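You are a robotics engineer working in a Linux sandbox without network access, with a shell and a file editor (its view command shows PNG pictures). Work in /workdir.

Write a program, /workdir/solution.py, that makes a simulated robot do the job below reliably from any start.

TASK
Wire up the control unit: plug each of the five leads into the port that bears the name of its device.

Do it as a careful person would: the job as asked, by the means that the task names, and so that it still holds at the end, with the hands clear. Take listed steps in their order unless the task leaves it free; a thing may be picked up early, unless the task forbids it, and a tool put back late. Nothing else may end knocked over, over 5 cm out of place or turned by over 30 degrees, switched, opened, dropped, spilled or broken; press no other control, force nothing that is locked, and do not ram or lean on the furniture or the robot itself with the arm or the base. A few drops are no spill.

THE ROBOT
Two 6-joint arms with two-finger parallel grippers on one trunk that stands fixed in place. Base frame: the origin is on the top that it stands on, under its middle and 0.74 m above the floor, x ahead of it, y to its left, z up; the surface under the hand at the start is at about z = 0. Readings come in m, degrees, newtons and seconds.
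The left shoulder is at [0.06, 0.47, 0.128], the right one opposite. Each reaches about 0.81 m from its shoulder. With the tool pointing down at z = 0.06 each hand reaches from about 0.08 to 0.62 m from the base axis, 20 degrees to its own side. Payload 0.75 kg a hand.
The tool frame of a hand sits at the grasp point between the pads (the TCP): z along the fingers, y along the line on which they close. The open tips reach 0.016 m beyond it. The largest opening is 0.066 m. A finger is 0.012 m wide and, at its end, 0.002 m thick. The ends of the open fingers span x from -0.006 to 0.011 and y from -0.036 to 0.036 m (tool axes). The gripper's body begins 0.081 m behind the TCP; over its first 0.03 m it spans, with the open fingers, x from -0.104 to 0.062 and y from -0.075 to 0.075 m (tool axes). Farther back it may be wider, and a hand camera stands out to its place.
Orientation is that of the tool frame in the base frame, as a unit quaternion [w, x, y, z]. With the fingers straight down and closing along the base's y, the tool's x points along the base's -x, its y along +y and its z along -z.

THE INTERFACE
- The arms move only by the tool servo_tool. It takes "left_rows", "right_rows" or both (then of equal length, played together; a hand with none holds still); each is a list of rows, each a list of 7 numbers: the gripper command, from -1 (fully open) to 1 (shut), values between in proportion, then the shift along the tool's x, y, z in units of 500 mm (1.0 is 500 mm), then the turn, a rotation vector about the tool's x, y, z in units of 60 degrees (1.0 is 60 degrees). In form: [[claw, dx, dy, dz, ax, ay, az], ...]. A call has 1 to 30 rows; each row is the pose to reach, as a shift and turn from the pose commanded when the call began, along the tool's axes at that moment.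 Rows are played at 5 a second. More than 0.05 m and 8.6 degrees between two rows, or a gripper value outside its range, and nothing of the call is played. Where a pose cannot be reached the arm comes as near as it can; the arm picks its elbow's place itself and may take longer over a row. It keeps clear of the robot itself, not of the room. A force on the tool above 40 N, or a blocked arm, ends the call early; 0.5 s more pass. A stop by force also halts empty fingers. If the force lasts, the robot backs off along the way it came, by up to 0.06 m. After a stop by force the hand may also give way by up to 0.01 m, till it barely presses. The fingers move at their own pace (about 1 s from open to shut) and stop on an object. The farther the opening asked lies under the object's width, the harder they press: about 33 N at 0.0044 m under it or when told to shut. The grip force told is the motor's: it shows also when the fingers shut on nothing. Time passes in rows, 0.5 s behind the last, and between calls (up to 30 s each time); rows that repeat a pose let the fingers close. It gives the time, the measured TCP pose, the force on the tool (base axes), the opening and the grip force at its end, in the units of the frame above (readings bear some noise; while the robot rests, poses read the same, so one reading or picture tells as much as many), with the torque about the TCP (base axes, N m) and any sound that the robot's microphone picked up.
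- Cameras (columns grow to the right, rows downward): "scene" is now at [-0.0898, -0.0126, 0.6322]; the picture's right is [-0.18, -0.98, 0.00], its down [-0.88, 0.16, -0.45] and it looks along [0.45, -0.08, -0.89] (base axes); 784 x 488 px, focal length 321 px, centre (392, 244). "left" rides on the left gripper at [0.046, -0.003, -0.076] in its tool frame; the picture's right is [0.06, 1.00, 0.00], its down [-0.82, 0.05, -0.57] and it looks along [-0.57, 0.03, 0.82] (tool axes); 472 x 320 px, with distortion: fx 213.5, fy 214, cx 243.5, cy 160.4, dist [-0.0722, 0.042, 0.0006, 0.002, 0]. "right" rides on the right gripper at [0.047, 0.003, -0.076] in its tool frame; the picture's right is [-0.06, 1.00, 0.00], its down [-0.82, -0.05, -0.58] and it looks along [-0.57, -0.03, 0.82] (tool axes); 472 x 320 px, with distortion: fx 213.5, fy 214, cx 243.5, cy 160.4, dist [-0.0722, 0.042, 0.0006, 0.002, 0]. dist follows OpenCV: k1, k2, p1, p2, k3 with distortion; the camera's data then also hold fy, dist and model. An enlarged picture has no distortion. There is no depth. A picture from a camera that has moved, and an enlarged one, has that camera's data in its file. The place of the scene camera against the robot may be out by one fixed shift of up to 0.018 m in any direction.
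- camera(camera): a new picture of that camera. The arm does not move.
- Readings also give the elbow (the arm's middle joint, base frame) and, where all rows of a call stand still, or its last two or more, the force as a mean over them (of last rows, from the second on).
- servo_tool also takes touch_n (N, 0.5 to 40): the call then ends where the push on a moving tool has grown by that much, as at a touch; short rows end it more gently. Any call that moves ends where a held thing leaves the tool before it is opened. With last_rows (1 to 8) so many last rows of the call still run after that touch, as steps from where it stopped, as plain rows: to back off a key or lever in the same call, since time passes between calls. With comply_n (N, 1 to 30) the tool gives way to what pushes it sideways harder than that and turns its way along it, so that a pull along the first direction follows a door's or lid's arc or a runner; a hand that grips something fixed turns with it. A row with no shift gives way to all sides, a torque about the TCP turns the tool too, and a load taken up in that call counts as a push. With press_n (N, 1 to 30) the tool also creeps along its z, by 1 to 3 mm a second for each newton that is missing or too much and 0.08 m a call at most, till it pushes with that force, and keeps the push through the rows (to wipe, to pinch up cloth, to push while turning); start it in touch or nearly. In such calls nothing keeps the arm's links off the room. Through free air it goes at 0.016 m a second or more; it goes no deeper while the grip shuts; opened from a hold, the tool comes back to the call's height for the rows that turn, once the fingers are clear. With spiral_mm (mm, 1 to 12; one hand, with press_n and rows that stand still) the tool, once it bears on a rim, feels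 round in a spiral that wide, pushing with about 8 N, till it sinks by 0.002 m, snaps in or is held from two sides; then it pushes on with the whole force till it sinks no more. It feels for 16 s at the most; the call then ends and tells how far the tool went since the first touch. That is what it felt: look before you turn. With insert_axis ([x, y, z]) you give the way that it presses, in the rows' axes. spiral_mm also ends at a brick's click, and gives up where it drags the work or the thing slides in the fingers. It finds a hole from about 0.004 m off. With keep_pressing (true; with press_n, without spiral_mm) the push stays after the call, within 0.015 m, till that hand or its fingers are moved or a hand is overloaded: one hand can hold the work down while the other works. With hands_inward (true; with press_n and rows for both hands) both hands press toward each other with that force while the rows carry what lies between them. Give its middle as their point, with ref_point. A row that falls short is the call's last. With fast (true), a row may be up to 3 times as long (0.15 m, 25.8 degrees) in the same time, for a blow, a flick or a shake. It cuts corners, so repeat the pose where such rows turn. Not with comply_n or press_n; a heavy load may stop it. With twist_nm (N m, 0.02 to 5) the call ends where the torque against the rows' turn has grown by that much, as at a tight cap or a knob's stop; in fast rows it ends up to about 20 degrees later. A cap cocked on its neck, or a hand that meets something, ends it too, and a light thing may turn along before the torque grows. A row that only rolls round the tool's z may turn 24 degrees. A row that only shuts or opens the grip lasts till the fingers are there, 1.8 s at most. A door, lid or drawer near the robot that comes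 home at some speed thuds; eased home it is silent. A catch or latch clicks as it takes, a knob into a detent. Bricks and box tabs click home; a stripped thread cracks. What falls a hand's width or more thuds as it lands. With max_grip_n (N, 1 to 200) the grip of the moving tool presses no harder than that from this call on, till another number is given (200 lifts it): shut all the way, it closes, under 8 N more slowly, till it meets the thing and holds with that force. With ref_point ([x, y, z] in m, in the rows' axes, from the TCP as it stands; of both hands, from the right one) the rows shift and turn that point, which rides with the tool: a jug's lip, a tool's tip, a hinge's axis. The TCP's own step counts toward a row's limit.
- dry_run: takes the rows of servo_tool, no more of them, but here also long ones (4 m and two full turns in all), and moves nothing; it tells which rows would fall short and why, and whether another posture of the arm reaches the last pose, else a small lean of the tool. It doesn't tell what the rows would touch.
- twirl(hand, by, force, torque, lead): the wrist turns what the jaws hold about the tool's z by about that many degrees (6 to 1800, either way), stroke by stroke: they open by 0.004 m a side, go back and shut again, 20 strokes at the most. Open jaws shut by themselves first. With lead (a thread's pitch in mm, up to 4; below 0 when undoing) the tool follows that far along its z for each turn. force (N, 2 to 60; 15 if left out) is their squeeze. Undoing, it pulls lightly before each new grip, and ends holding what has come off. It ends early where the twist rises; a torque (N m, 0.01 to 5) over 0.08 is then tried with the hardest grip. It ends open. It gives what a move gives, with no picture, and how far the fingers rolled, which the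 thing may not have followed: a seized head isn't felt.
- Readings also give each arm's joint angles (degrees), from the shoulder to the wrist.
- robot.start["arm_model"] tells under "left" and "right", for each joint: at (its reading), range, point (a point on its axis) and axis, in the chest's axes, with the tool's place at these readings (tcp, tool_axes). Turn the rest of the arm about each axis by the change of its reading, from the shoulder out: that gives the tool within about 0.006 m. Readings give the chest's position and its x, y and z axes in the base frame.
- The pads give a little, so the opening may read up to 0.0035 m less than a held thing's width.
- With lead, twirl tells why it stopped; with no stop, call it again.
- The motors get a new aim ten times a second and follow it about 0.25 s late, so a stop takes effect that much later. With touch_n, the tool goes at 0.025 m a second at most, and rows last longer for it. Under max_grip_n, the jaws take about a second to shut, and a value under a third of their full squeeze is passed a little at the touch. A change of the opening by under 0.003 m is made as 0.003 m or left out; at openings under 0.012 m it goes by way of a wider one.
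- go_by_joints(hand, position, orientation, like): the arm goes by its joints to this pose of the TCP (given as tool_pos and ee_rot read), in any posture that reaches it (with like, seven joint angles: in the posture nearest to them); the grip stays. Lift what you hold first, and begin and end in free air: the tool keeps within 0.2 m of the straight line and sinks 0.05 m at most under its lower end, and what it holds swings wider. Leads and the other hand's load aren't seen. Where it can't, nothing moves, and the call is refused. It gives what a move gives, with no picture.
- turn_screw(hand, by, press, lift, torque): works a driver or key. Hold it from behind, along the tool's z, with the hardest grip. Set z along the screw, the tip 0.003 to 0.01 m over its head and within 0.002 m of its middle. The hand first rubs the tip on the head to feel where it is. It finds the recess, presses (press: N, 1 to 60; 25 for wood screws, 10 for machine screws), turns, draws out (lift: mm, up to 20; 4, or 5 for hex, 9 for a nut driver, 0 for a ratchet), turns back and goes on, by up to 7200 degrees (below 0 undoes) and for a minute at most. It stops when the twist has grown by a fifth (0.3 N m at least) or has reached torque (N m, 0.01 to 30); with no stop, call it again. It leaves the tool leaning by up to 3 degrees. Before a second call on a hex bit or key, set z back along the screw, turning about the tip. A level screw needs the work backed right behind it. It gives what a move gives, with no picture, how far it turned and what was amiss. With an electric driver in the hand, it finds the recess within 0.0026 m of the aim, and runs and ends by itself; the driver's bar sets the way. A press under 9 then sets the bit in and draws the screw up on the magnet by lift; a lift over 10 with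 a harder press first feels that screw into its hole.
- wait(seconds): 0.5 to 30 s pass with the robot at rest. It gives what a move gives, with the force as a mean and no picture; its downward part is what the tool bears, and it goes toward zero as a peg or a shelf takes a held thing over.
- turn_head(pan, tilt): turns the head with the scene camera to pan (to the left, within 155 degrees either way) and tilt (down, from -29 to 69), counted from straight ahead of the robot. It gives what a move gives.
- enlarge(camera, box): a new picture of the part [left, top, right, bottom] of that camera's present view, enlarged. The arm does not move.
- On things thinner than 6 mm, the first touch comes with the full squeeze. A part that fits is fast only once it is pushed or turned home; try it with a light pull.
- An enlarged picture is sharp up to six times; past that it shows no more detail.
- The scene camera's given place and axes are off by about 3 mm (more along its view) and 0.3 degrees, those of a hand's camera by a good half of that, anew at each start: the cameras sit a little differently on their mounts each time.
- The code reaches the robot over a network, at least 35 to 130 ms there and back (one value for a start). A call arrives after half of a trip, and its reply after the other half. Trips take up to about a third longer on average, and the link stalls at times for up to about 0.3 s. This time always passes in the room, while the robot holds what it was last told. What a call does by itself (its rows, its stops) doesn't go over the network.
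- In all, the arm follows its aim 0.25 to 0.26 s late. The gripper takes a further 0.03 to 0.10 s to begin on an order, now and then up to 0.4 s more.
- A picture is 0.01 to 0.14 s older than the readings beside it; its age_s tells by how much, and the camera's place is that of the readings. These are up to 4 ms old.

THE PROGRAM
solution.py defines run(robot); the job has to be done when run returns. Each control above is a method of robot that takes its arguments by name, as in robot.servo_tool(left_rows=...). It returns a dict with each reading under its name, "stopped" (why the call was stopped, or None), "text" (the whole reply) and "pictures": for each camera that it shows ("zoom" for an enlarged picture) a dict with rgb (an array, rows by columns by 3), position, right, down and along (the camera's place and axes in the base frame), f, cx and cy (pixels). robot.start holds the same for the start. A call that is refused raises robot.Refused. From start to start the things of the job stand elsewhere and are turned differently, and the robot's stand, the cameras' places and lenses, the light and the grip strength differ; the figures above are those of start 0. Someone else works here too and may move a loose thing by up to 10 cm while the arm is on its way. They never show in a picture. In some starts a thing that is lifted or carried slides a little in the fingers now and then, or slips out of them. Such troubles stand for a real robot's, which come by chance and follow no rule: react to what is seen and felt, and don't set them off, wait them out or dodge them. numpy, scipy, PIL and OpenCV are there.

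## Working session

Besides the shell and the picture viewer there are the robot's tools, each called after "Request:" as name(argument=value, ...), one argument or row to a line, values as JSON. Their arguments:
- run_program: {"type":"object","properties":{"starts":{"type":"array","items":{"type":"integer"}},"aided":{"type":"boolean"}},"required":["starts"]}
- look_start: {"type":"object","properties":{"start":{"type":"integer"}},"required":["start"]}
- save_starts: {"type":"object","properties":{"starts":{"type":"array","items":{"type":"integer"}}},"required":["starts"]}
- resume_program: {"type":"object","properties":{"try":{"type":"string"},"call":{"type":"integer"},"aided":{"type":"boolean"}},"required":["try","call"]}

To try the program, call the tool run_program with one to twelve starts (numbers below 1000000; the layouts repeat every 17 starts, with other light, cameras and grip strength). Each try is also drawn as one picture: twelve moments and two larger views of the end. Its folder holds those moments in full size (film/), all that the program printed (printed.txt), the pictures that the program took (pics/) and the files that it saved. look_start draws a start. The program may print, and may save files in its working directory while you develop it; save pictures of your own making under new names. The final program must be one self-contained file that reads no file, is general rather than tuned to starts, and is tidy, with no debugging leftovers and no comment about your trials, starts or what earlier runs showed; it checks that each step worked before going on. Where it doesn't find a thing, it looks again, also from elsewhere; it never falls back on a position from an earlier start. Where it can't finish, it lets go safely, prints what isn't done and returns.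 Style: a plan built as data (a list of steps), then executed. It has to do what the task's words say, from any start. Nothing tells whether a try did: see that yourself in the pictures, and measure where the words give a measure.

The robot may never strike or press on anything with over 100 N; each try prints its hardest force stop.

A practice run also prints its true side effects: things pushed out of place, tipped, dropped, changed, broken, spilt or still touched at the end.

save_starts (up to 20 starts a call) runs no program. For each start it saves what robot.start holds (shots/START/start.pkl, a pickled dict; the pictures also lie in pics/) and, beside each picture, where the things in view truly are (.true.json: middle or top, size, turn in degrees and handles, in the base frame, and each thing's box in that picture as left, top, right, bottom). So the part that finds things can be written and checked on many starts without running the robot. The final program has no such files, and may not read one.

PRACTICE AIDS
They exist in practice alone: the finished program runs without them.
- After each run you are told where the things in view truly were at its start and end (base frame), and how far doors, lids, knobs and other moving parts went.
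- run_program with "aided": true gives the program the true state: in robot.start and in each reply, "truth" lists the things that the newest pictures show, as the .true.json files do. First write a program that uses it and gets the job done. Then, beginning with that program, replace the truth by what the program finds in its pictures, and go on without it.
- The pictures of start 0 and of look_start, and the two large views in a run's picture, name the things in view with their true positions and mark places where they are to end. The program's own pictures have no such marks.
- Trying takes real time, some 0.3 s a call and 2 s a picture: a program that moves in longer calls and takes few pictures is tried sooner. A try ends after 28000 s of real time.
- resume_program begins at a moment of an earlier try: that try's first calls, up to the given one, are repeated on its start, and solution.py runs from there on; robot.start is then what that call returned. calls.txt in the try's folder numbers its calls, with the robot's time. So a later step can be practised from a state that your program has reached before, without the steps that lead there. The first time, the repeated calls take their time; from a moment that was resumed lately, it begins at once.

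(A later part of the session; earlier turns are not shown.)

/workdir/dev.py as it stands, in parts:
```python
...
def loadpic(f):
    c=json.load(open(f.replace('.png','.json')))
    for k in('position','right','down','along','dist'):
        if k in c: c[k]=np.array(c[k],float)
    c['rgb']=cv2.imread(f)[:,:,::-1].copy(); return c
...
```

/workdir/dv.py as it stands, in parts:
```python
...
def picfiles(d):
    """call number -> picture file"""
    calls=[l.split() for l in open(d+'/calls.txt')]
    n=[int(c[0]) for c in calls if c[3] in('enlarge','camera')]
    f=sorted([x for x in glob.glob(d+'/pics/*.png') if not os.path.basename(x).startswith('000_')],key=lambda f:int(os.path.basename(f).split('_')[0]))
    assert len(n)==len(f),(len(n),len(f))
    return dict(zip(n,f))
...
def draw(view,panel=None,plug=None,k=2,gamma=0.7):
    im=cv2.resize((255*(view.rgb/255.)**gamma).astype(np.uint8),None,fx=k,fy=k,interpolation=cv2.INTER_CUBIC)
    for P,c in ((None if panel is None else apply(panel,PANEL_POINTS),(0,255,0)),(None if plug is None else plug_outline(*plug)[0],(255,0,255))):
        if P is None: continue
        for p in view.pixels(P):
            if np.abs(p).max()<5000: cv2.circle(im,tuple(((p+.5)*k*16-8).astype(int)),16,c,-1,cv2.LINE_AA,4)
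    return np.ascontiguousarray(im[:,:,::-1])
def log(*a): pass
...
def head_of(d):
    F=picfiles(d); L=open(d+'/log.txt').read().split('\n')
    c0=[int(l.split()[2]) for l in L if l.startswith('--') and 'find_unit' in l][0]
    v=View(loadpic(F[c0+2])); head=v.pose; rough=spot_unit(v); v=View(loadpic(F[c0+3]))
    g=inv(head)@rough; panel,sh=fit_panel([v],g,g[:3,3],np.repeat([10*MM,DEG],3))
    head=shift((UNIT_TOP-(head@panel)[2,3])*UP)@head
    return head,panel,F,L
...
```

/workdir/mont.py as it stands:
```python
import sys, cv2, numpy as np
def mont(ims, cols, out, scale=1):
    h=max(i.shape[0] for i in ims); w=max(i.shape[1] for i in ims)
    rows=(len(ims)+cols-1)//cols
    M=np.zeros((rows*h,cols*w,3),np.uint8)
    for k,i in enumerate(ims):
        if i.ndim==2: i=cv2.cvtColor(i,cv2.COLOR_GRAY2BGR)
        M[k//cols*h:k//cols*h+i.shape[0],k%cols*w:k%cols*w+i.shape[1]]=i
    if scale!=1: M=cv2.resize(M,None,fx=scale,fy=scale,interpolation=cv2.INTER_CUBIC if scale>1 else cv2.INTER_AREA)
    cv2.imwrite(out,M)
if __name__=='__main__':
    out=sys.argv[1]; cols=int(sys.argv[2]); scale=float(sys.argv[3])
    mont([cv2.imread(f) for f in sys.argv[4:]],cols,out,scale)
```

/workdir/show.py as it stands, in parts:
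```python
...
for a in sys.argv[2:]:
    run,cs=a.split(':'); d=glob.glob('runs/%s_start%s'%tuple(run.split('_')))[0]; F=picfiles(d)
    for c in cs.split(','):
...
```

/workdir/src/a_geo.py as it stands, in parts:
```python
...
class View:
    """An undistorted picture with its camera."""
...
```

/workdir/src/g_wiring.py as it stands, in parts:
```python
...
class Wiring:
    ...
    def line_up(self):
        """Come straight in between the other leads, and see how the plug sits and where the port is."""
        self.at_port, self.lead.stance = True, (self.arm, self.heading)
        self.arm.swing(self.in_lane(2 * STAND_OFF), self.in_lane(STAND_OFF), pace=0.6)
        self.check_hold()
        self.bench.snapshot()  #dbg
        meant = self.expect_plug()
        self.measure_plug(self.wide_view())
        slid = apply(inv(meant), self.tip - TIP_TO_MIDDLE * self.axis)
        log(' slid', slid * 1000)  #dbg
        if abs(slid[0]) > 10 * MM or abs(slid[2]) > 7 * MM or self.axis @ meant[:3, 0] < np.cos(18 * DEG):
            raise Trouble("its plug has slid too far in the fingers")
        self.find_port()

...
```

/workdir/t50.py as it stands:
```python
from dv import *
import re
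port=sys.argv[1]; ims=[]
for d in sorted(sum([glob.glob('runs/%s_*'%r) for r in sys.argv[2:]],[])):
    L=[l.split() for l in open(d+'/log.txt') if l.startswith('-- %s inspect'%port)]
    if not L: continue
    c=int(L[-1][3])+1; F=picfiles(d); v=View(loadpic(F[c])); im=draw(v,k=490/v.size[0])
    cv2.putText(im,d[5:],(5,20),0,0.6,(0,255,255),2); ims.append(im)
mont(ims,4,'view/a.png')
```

View /workdir/view/a.png

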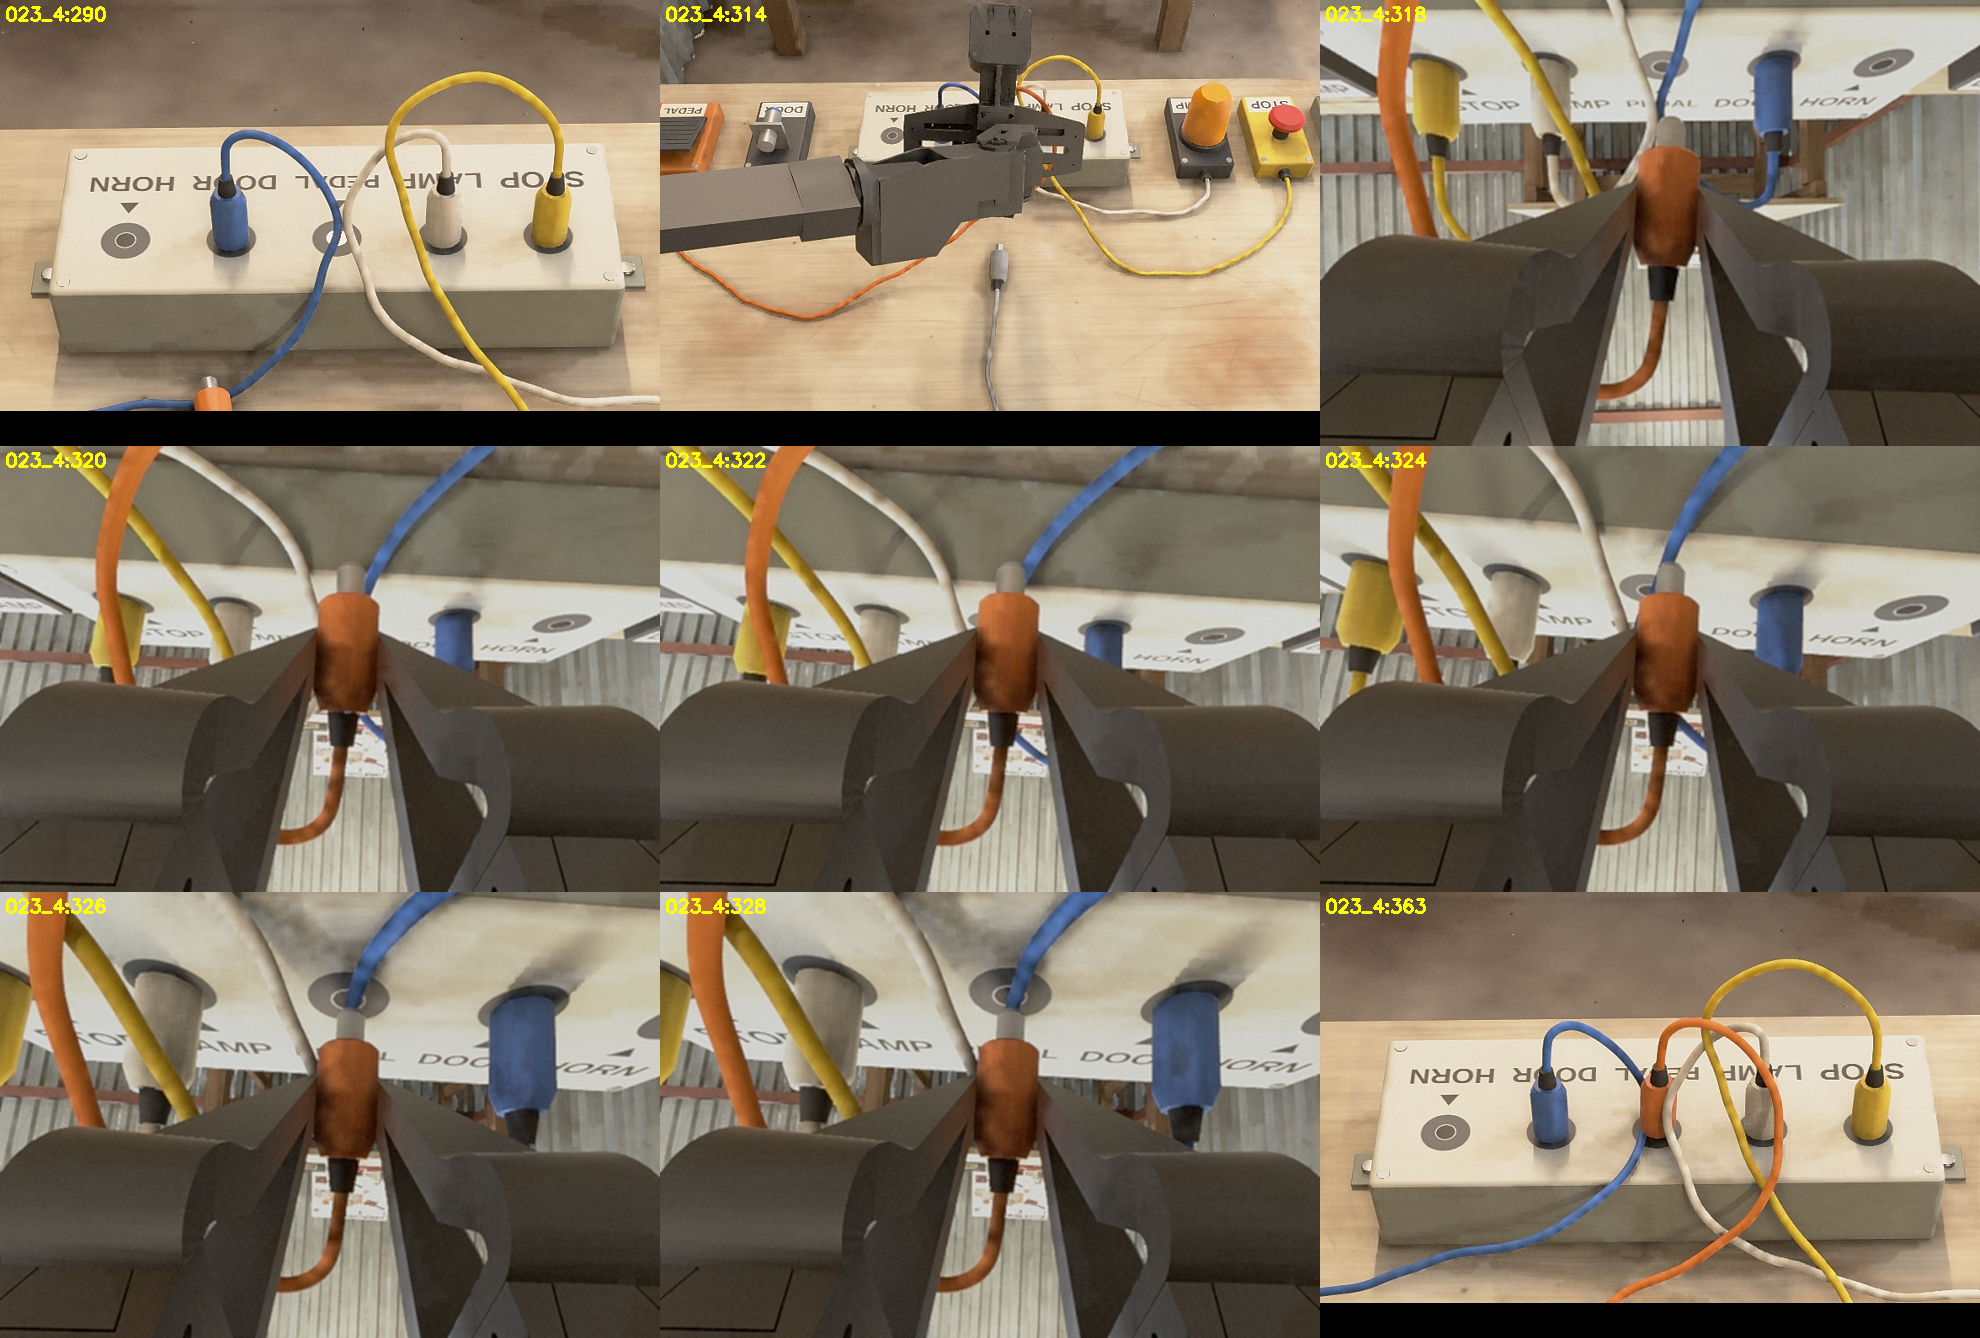

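```bash
cd /workdir && df -h . | tail -1; for d in runs/019* runs/022* runs/023*; do echo -n "$(ls $d/pics 2>/dev/null| wc -l) "; done; sed -i 's/    if not L: continue/    if not L or not glob.glob(d+"\/pics\/*.png"): continue/' t50.py; python3 t50.py 0 019 022 023 && echo ok
```

```text
/dev/vda        252G  3.3G   78G   5% /
302 302 302 320 306 302 294 296 316 302 300 302 596 350 306 430 370 536 392 450 896 484 508 514 374 504 ok
```

View /workdir/view/a.png

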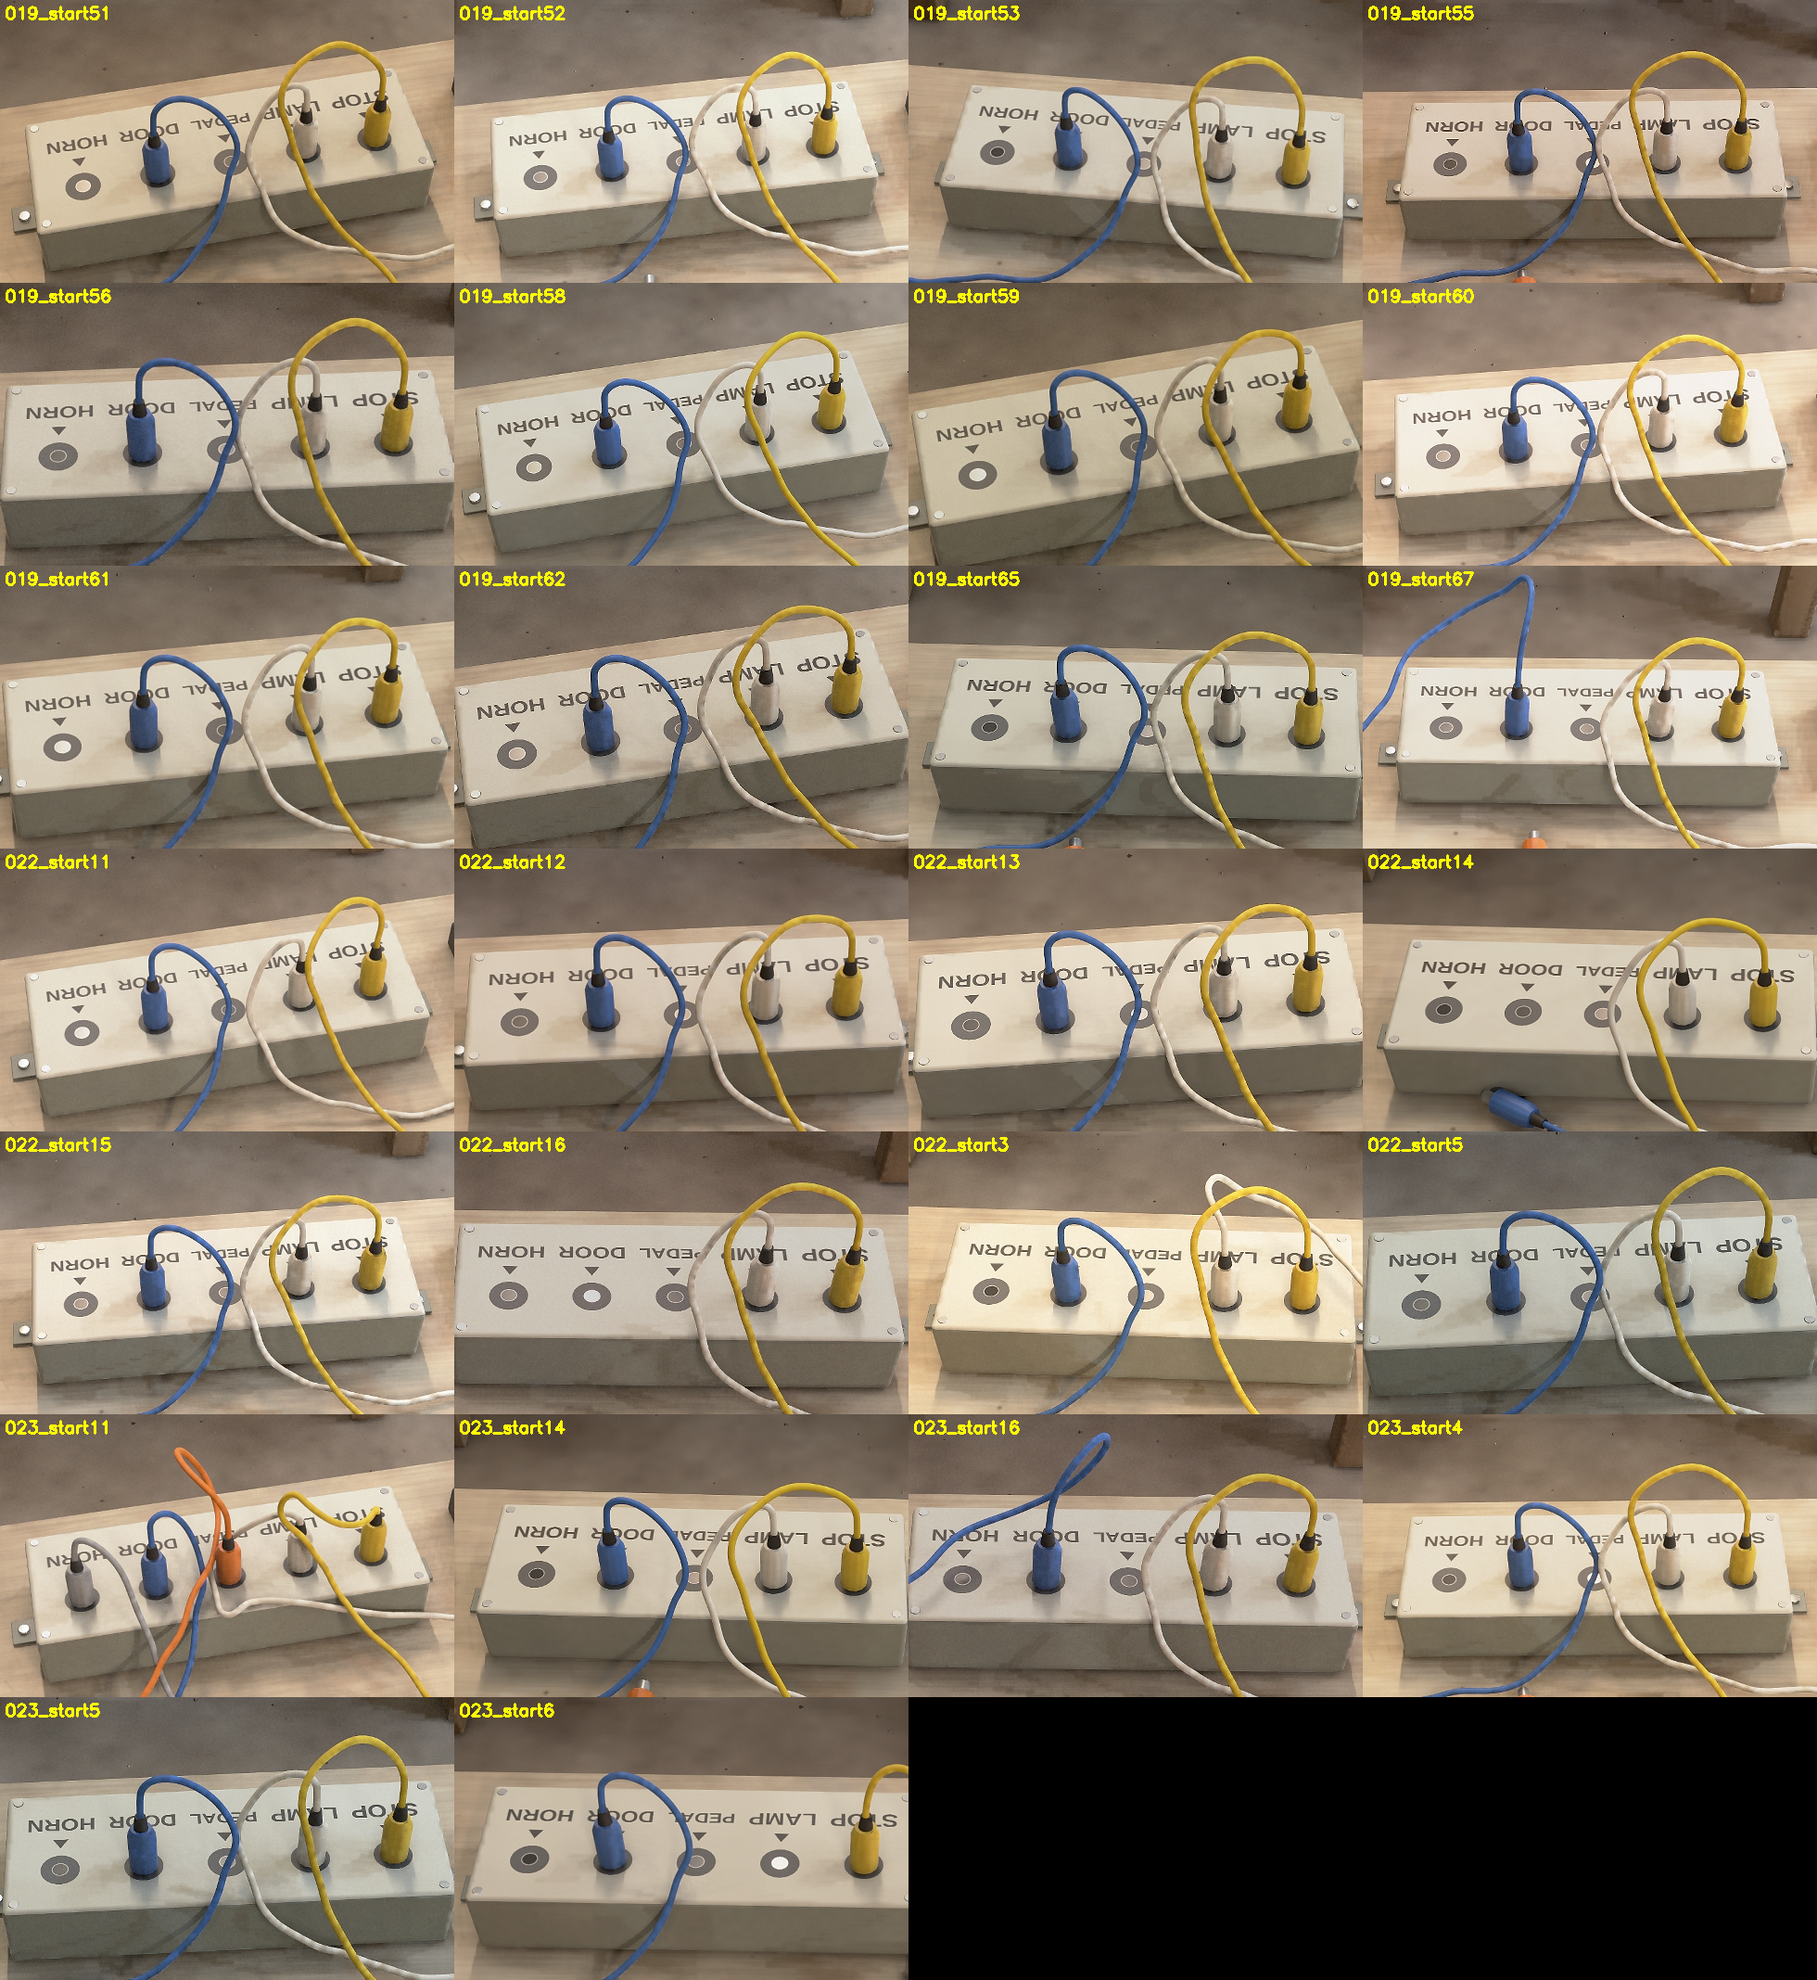

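```bash
cd /workdir && cat > t51.py <<'E'
from dv import *
ims=[]
for a in sys.argv[1:]:
    d=glob.glob('runs/%s_start%s'%tuple(a.split('_')))[0]; F=picfiles(d)
    L=[l.split() for l in open(d+'/log.txt')]
    cs=[int(l[3])+1 for l in L if l[:1]==['--'] and l[2]=='find']+[int(l[1]) for l in L if l[:1]==['snapshot']][-1:]
    for c in cs[:5]+cs[-1:]:
        v=View(loadpic(F[c])); im=draw(v,k=660/v.size[0])
        cv2.putText(im,'%s:%d'%(a,c),(5,20),0,0.6,(0,255,255),2); ims.append(im)
mont(ims,3,'view/a.png')
E
python3 t51.py 019_52 019_65 && echo ok
```

```text
ok
```

View /workdir/view/a.png

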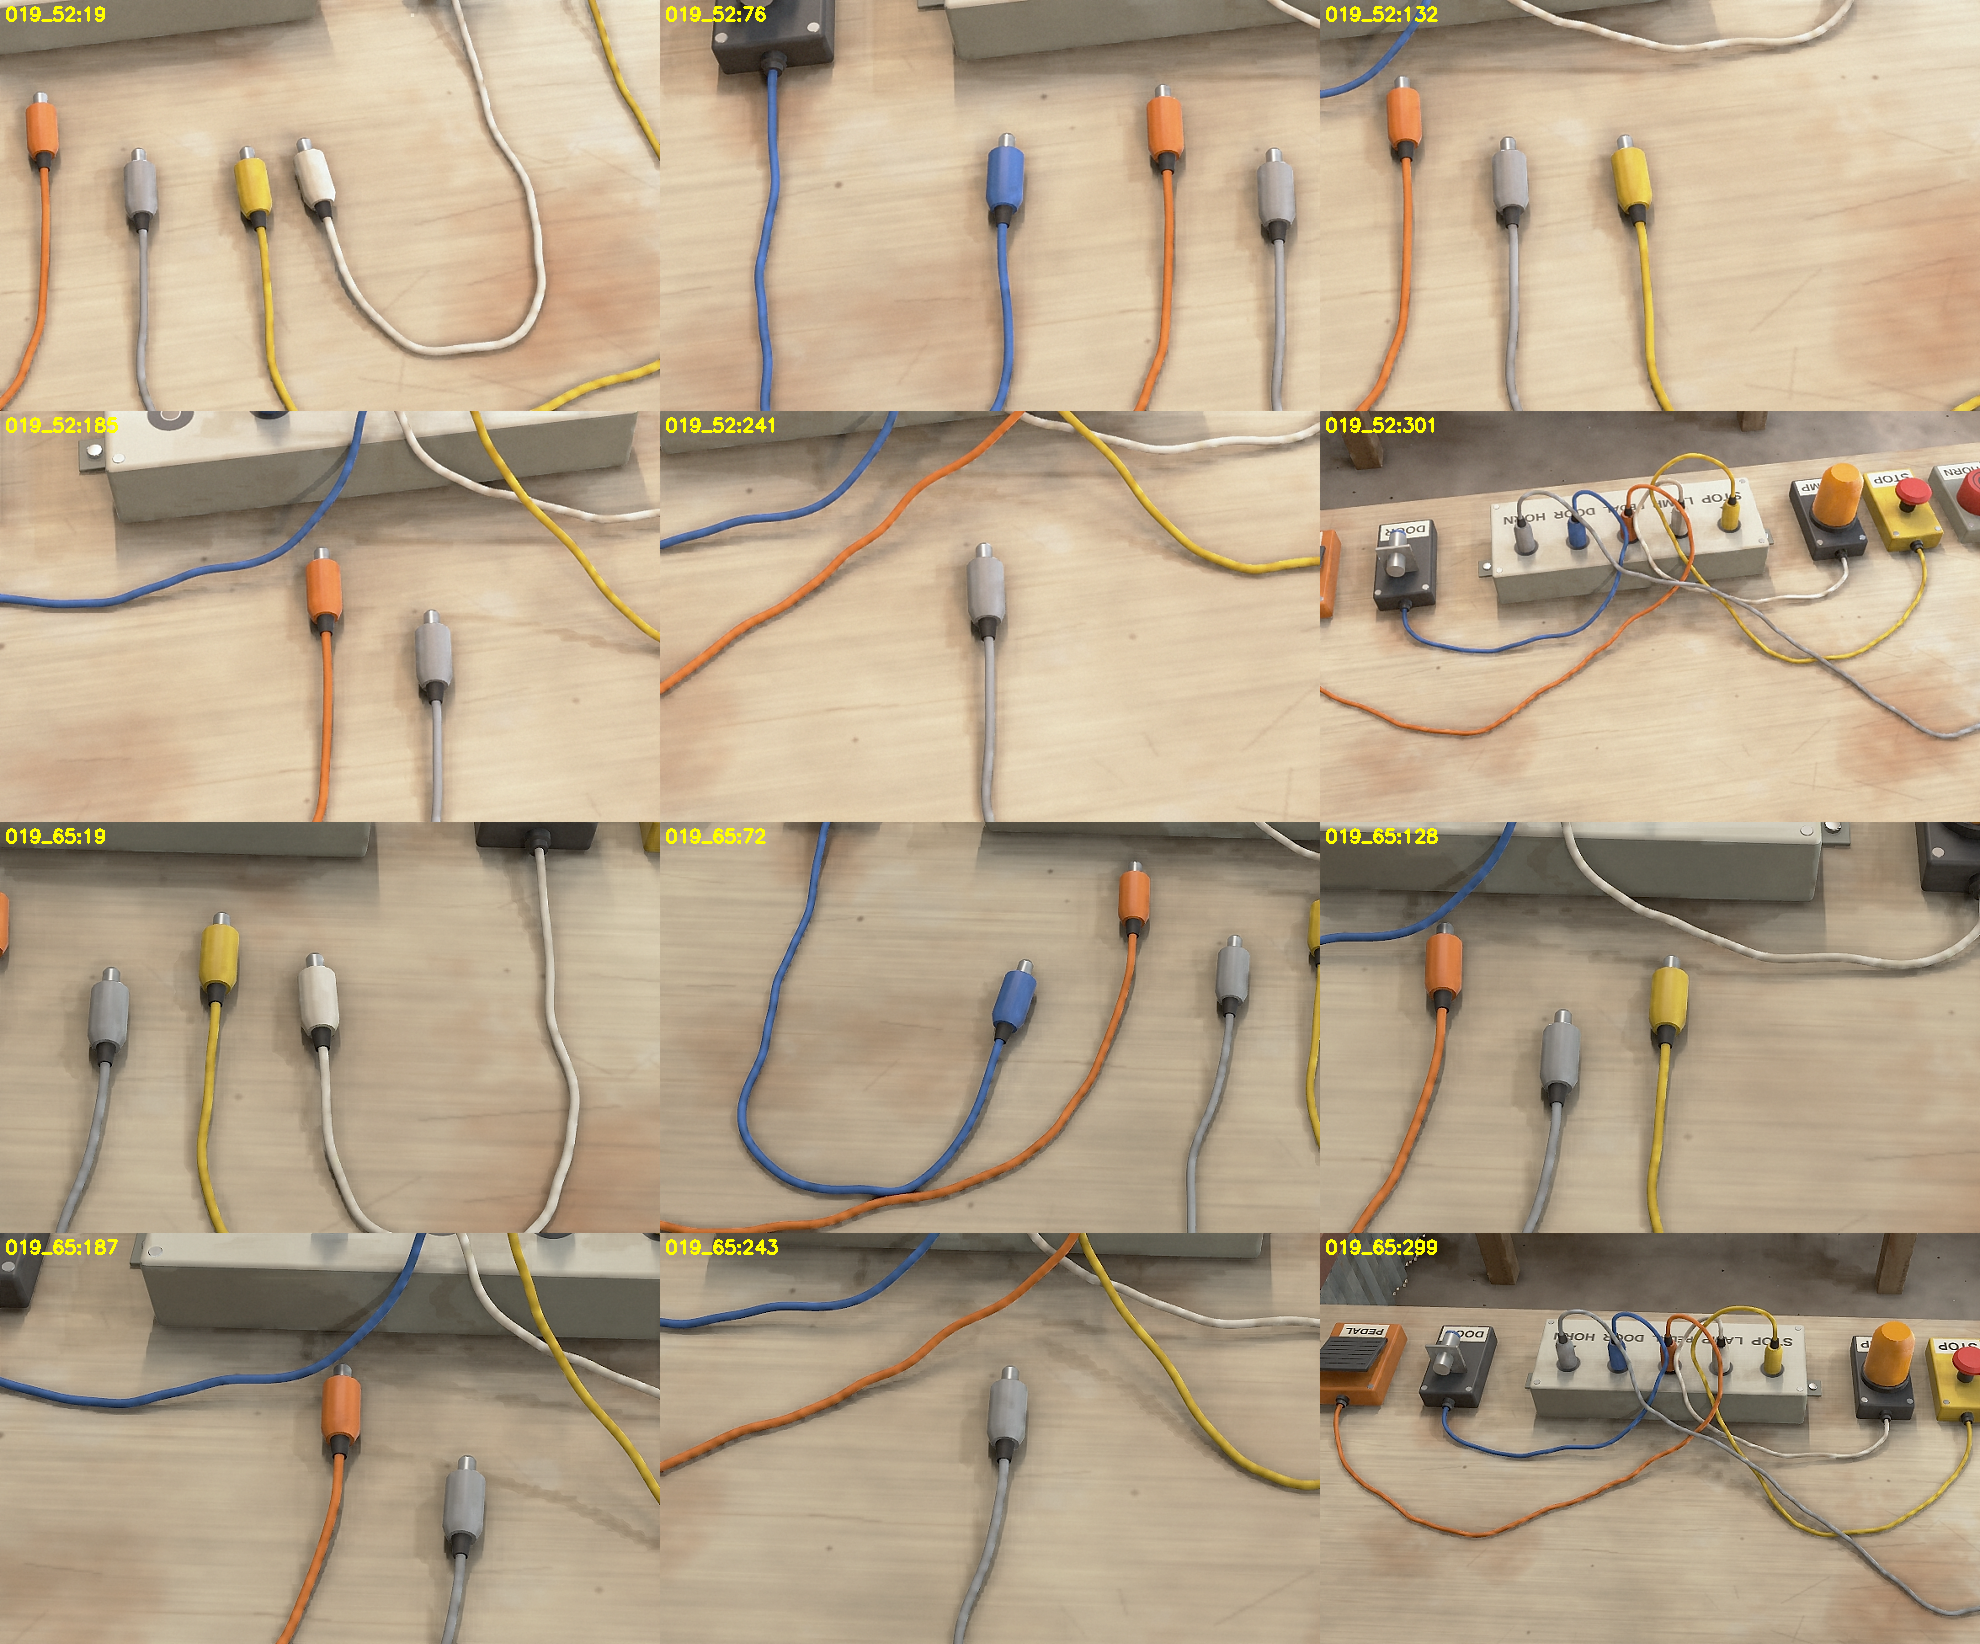

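```bash
cd /workdir && cat > t52.py <<'E'
from dv import *
port=sys.argv[1]; ims=[]
for d in sorted(sum([glob.glob('runs/%s*'%r) for r in sys.argv[2:]],[])):
    if not glob.glob(d+"/pics/*.png"): continue
    L=[l.split() for l in open(d+'/log.txt')]
    E=[int(l[3]) for l in L if l[:3]==['--',port,'enter']]; S=[int(l[3]) for l in L if l[:3]==['--',port,'seat']]
    F=picfiles(d)
    for e in E:
        s=[k for k in S if k>e]
        if not s: continue
        for c in (e+4,e+6,e+8,s[0]):
            c=min(F,key=lambda k:abs(k-c+.1)); v=View(loadpic(F[c])); im=draw(v,k=520/v.size[0])[:230,140:380].copy()
            cv2.putText(im,'%s:%d'%(d[5:].replace('start',''),c),(5,20),0,0.5,(0,255,255),2); ims.append(im)
mont(ims,8,'view/a.png')
E
python3 t52.py 2 019 023_start4 022_start1[1235] && echo ok
```

```text
ok
```

View /workdir/view/a.png

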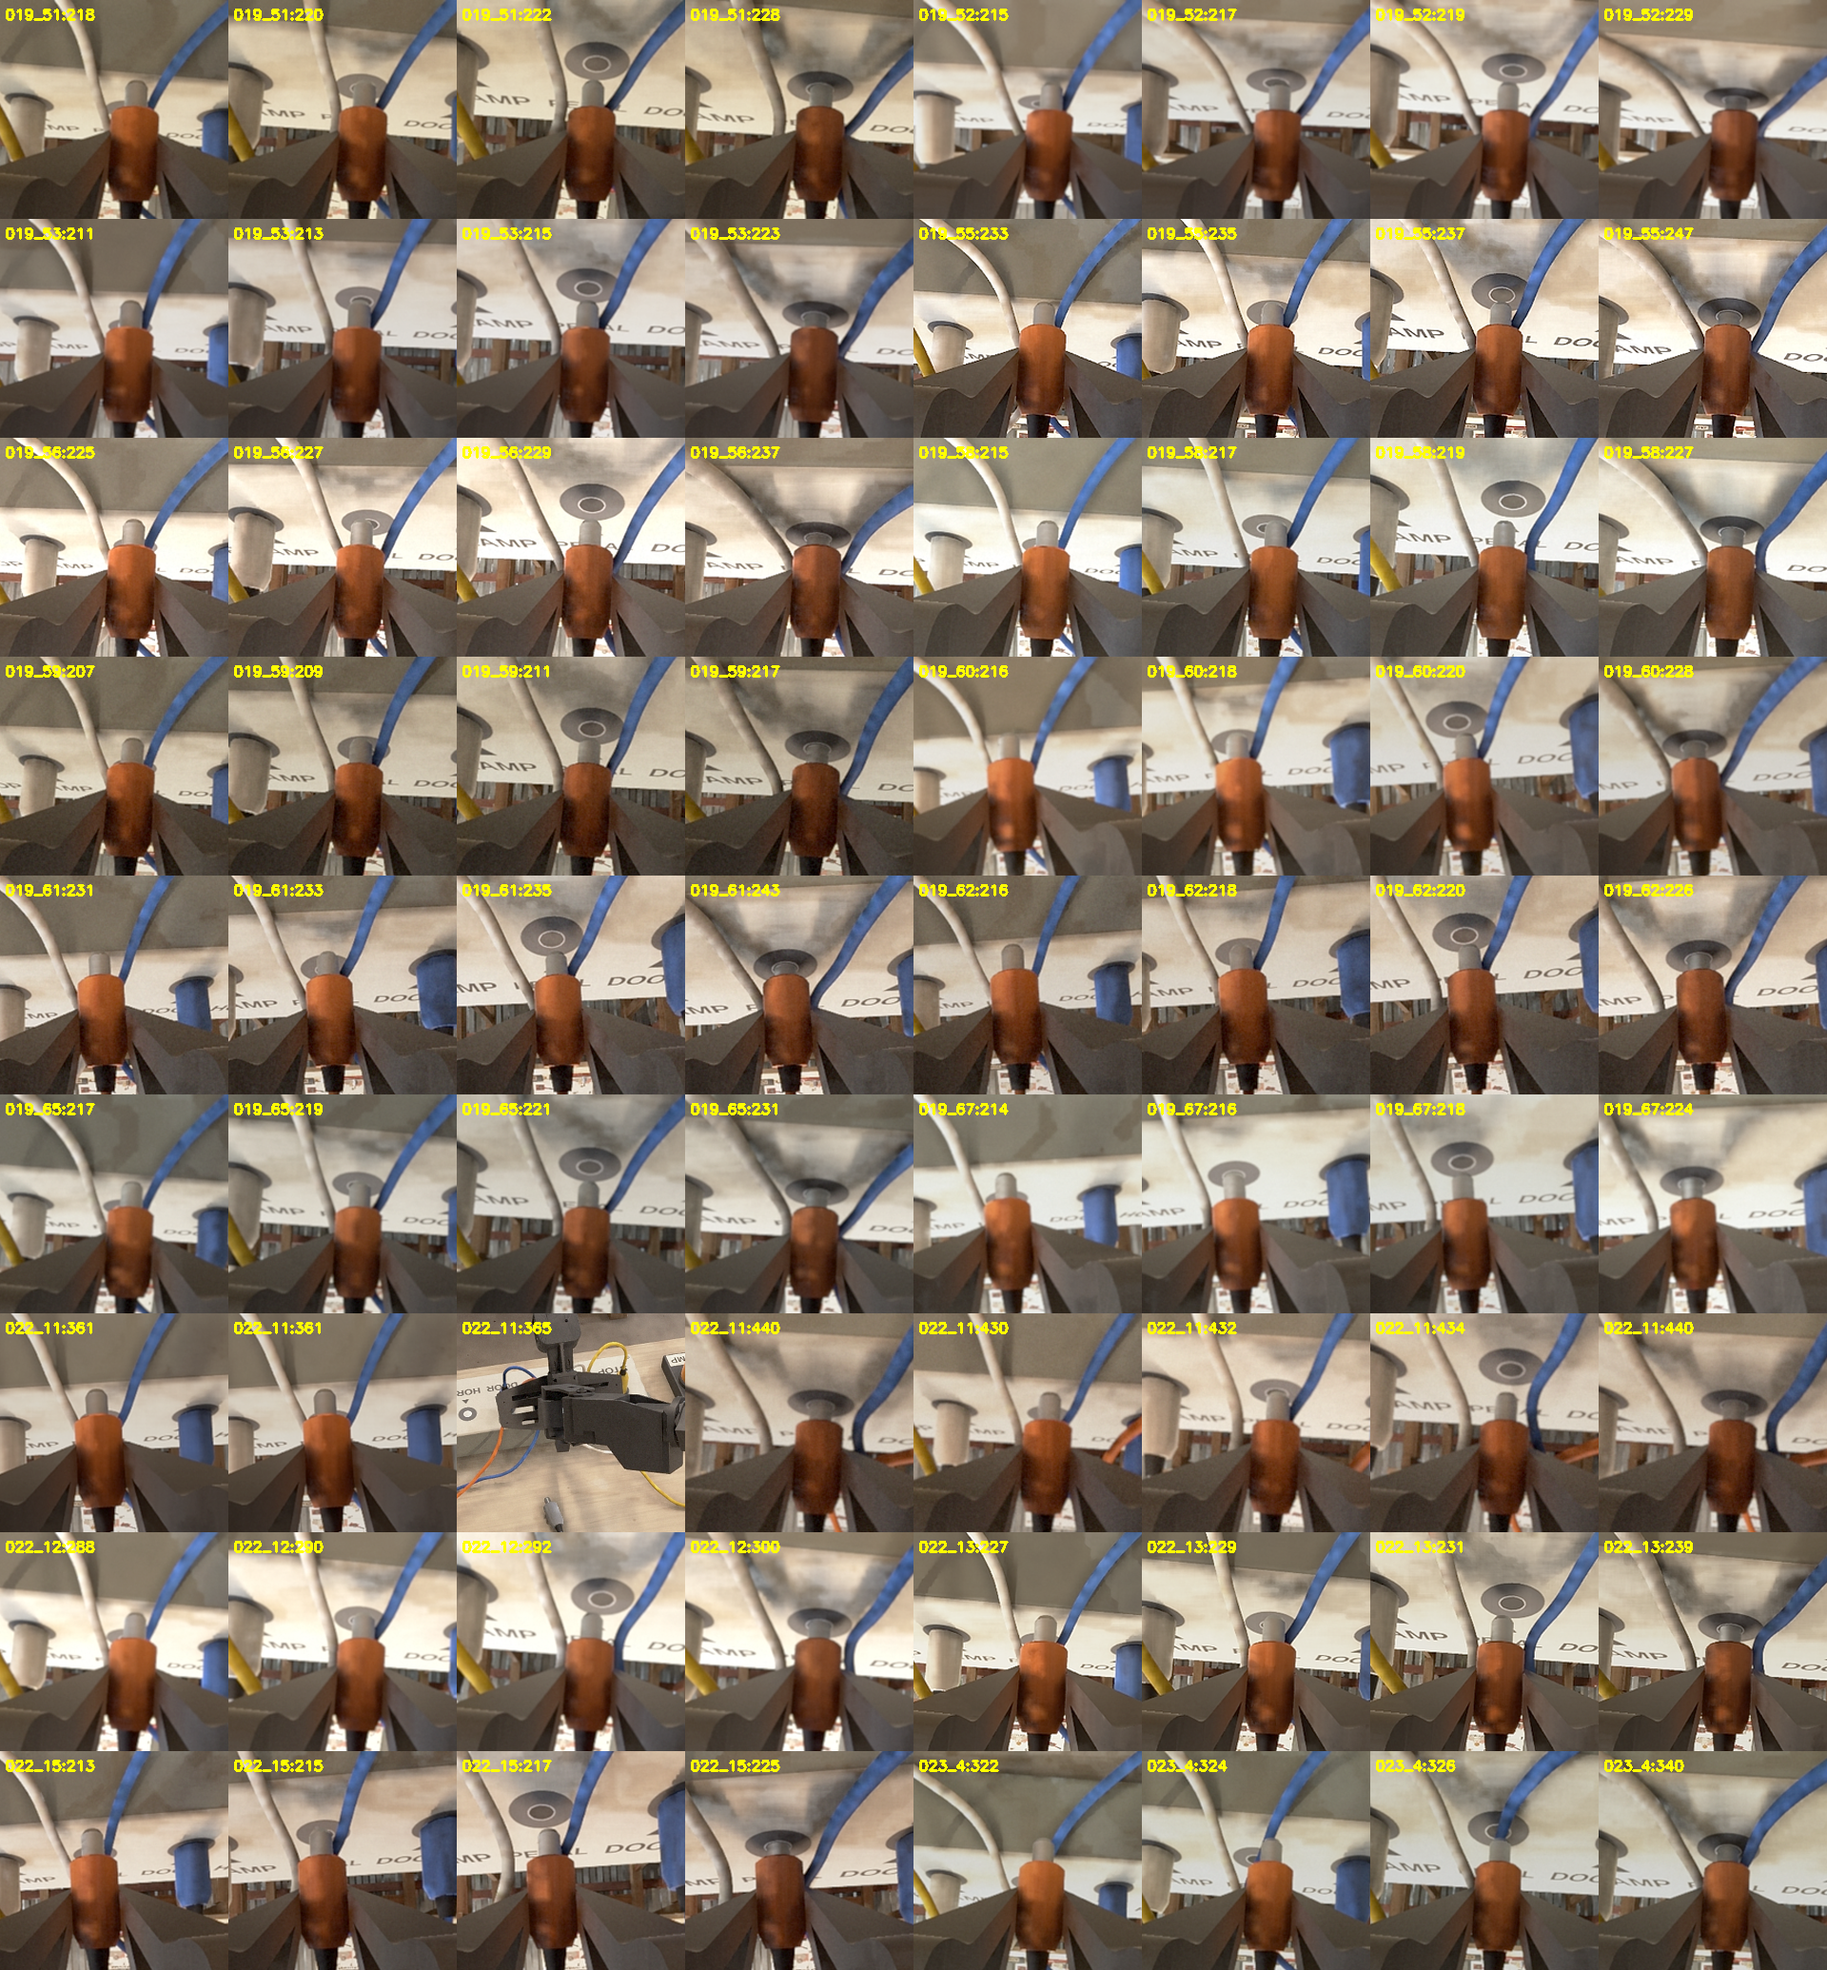

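```bash
cd /workdir && for d in runs/018_* runs/019_* runs/020_start1 runs/023_start4; do echo -n "${d#runs/} "; grep -A4 -m1 -e "-- 2 enter" $d/log.txt | grep -o "tip \[[^]]*\]" | sed 's/tip//' | tr '\n' ' '; echo; done; grep -A30 -e "-- 2 enter" runs/020_start1/log.txt | cut -c1-140 | head -70
```

```text
018_start20  [-61.1 -1.2 17.8]  [-47.2 1.6 7.6]  [-21.2 1.2 9.0]  [-0.5 -0.3 7.7] 
018_start23  [-59.3 2.2 13.8]  [-46.5 0.6 10.2]  [-23.0 1.3 7.4]  [-1.1 -0.7 9.1] 
018_start3  [-60.8 -1.2 15.9]  [-47.9 3.5 6.2]  [-21.6 1.8 10.5]  [-0.5 -1.3 7.1] 
018_start37  [-61.0 -2.7 14.9]  [-48.2 2.5 6.5]  [-22.0 0.9 7.9]  [-0.6 0.3 7.7] 
018_start40  [-59.7 -0.4 17.6]  [-47.5 1.7 8.6]  [-22.0 -0.1 9.5]  [0.3 -0.1 7.3] 
018_start6  [-59.4 1.2 12.8]  [-47.7 0.0 9.3]  [-20.8 0.6 9.3]  [0.1 -0.1 9.5] 
019_start51  [-59.4 0.7 15.6]  [-46.9 1.0 7.6]  [-21.8 -0.1 8.9]  [-0.7 -1.1 8.8] 
019_start52  [-65.9 4.1 19.0]  [-46.8 1.3 7.6]  [-7.0 1.6 3.7] 
019_start53  [-58.9 0.7 15.9]  [-47.8 1.8 7.9]  [-20.3 -0.2 10.8]  [-2.2 0.1 7.5] 
019_start55  [-61.5 1.8 13.3]  [-47.5 0.7 8.1]  [-21.2 0.2 7.7]  [-1.4 -0.1 6.1] 
019_start56  [-60.3 -1.9 17.8]  [-46.6 1.0 8.3]  [-21.1 -1.5 10.0]  [-0.6 -0.1 8.0] 
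019_start58  [-60.0 -1.0 16.5]  [-46.2 1.0 8.4]  [-21.4 3.6 8.1]  [-0.1 -3.0 9.7] 
019_start59  [-60.4 0.5 15.1]  [-46.2 1.0 8.2]  [-21.5 -0.1 7.1]  [-1.6 -0.6 6.6] 
019_start60  [-61.8 2.1 15.5]  [-47.7 -2.7 4.3]  [-21.8 -0.1 8.2]  [-1.6 2.7 7.6] 
019_start61  [-60.2 -0.3 15.8]  [-49.0 -0.7 7.1]  [-22.9 0.1 6.7]  [-0.9 1.2 8.2] 
019_start62  [-59.9 -0.4 14.5]  [-47.6 -0.9 7.9]  [-21.5 -0.7 9.3]  [-1.8 1.4 6.7] 
019_start65  [-59.5 -0.1 15.3]  [-48.9 1.8 7.5]  [-19.9 0.2 8.8]  [-1.5 -0.0 8.4] 
019_start67  [-59.6 -1.4 15.2]  [-47.5 -0.3 9.1]  [-20.6 -0.5 10.6]  [-1.0 -0.4 6.7] 
020_start1  [-65.1 3.5 20.3]  [-46.3 3.0 6.3]  [-8.0 2.2 6.4] 
023_start4  [-49.6 -5.8 10.0]  [-47.5 -2.7 4.3]  [-34.9 8.5 8.9] 
-- 2 enter 297 406.90
  tip [-65.1 3.5 20.3] dir [-1.9 -0.1] cam [0.6 -41.1 92.0] 1.00 rings 1.49 F [0.4 -1.6 1.1]
  tip [-46.3 3.0 6.3] dir [0.35 0.24] cam [0.6 -41.1 92.0] 0.97 rings 1.67 F [-2.0 6.3 0.9]
  names (0 0.01 0.00) 14.83
  tip [-8.0 2.2 6.4] dir [0.30 0.07] cam [0.6 -41.1 92.0] 0.98 rings 2.49 F [-3.6 5.5 1.1]
  tip [-1.8 -1.8 9.0] dir [0.01 -0.33] cam [0.6 -41.1 92.0] 1.00 rings 2.37 F [-2.9 6.0 0.2]
  tip [-0.6 -1.0 5.2] dir [-0.17 -0.25] cam [0.6 -41.1 92.0] 0.99 rings 2.19 F [-0.6 -0.5 1.6]
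  tip [0.2 0.1 1.9] dir [-0.11 0.00] cam [0.6 -41.1 92.0] 0.99 rings 2.12 F [-0.6 -1.5 2.0]
  tip [1.2 0.3 -1.7] dir [-0.07 0.18] cam [0.7 -41.1 92.1] 0.97 rings 2.05 F [-0.8 -2.2 3.4]
  press 5 (0 0 3)
  tip [0.2 0.3 -4.2] dir [-0.12 0.31] cam [0.9 -41.1 92.1] 0.96 rings 1.77 F [0.1 2.4 4.9]
-- 2 seat 313 418.10
 variant 0 left
  press 9 (0 0 5)
  boot 2 7.20 1.74
  in 7.20 dir [-0.06 0.12] cam [0.7 -41.0 91.8] rings 1.77 F [-1.3 2.5 9.7]
  press 12 (0 0 5)
  boot 2 7.60 1.56
  in 7.60 dir [0.13 0.32] cam [0.8 -40.7 91.8] rings 1.70 F [-2.2 4.0 15.7]
  press 15 (0 0 5)
  boot 2 7.80 1.97
  in 7.80 dir [0.24 0.56] cam [0.8 -40.7 91.8] rings 1.81 F [-2.7 4.4 19.1]
  press 18 (0 0 5)
  boot 2 8.00 1.75
  in 8.00 dir [-0.23 0.33] cam [0.8 -40.8 91.9] rings 1.81 F [-3.0 4.6 20.4]
  press 20 (0 2 7)
  boot 2 8.40 1.69
  in 8.40 dir [0.62 0.17] cam [0.7 -40.9 91.8] rings 1.89 F [1.3 1.1 21.6]
  press 23 (0 2 7)
  boot 2 8.40 1.71
  in 8.40 dir [0.00 0.39] cam [0.7 -40.7 92.2] rings 1.91 F [-1.0 4.5 25.1]
--
-- 2 enter 362 472.10
  tip [-52.9 45.0 17.7] dir [0.23 -0.01] cam [0.6 -40.0 95.9] 1.00 rings 2.23 F [0.4 -1.2 2.0]
  tip [-48.9 33.5 7.6] dir [-0.46 0.32] cam [0.6 -40.0 95.9] 1.00 rings 3.18 F [-1.9 6.3 -0.3]
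  tip [-20.5 11.6 9.7] dir [-0.21 -0.24] cam [0.6 -40.0 95.9] 0.92 rings 2.84 F [-2.8 6.4 -0.3]
  tip [0.7 -15.6 7.6] dir [-0.34 0.33] cam [0.6 -40.0 95.9] 0.92 rings 2.28 F [-3.7 8.6 -1.0]
  tip [-0.7 -0.1 5.7] dir [-0.31 0.27] cam [0.6 -40.0 95.9] 0.96 rings 2.39 F [2.4 -7.3 -0.7]
  tip [0.2 1.7 4.3] dir [0.31 -0.05] cam [0.6 -40.0 95.9] 0.90 rings 2.39 F [4.5 -7.8 -0.5]
  tip [0.2 2.0 1.6] dir [0.09 0.29] cam [0.6 -40.0 95.9] 0.84 rings 2.39 F [-3.3 6.2 0.0]
  tip [-0.6 1.1 1.8] dir [-0.20 0.16] cam [0.6 -40.0 95.9] 0.81 rings 2.40 F [-3.1 6.8 0.1]
  tip [0.2 -2.1 3.9] dir [-0.17 -0.28] cam [0.6 -40.0 95.9] 0.84 rings 2.39 F [-3.5 7.3 0.6]
  tip [1.0 -0.5 1.6] dir [0.09 0.13] cam [0.6 -40.0 95.9] 0.89 rings 2.44 F [3.5 -7.7 -0.5]
  tip [0.84 0.16 -0.61] dir [0.13 -0.44] cam [0.4 -39.9 95.9] 0.87 rings 2.32 F [2.4 -5.4 0.2]
  press 5 (0 0 3)
  tip [0.2 0.0 -4.1] dir [-0.11 0.25] cam [0.4 -40.0 95.9] 0.87 rings 2.33 F [-0.7 2.7 4.3]
-- 2 seat 386 487.80
 variant 1 left
  press 9 (0 0 5)
  boot 2 7.40 1.71
  in 7.40 dir [0.01 -0.10] cam [0.5 -39.9 95.7] rings 2.35 F [0.0 2.1 8.1]
  press 12 (0 0 5)
  boot 2 8.40 1.71
  in 8.40 dir [0.22 0.22] cam [0.5 -39.9 95.6] rings 2.35 F [-2.7 4.0 15.2]
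  press 15 (0 0 5)
  boot 2 9.20 1.47
  in 9.20 dir [0.01 -0.25] cam [0.4 -40.0 95.6] rings 2.39 F [-1.9 2.7 17.3]
  press 18 (0 0 5)
  boot 2 10.00 1.59
  in 10.00 dir [-0.30 0.04] cam [0.3 -39.9 95.6] rings 2.35 F [-2.5 3.3 19.6]
   ! 395 servo_tool (heard: snap) None
  press 20 (0 2 7)
  boot 2 12.00 1.54
```

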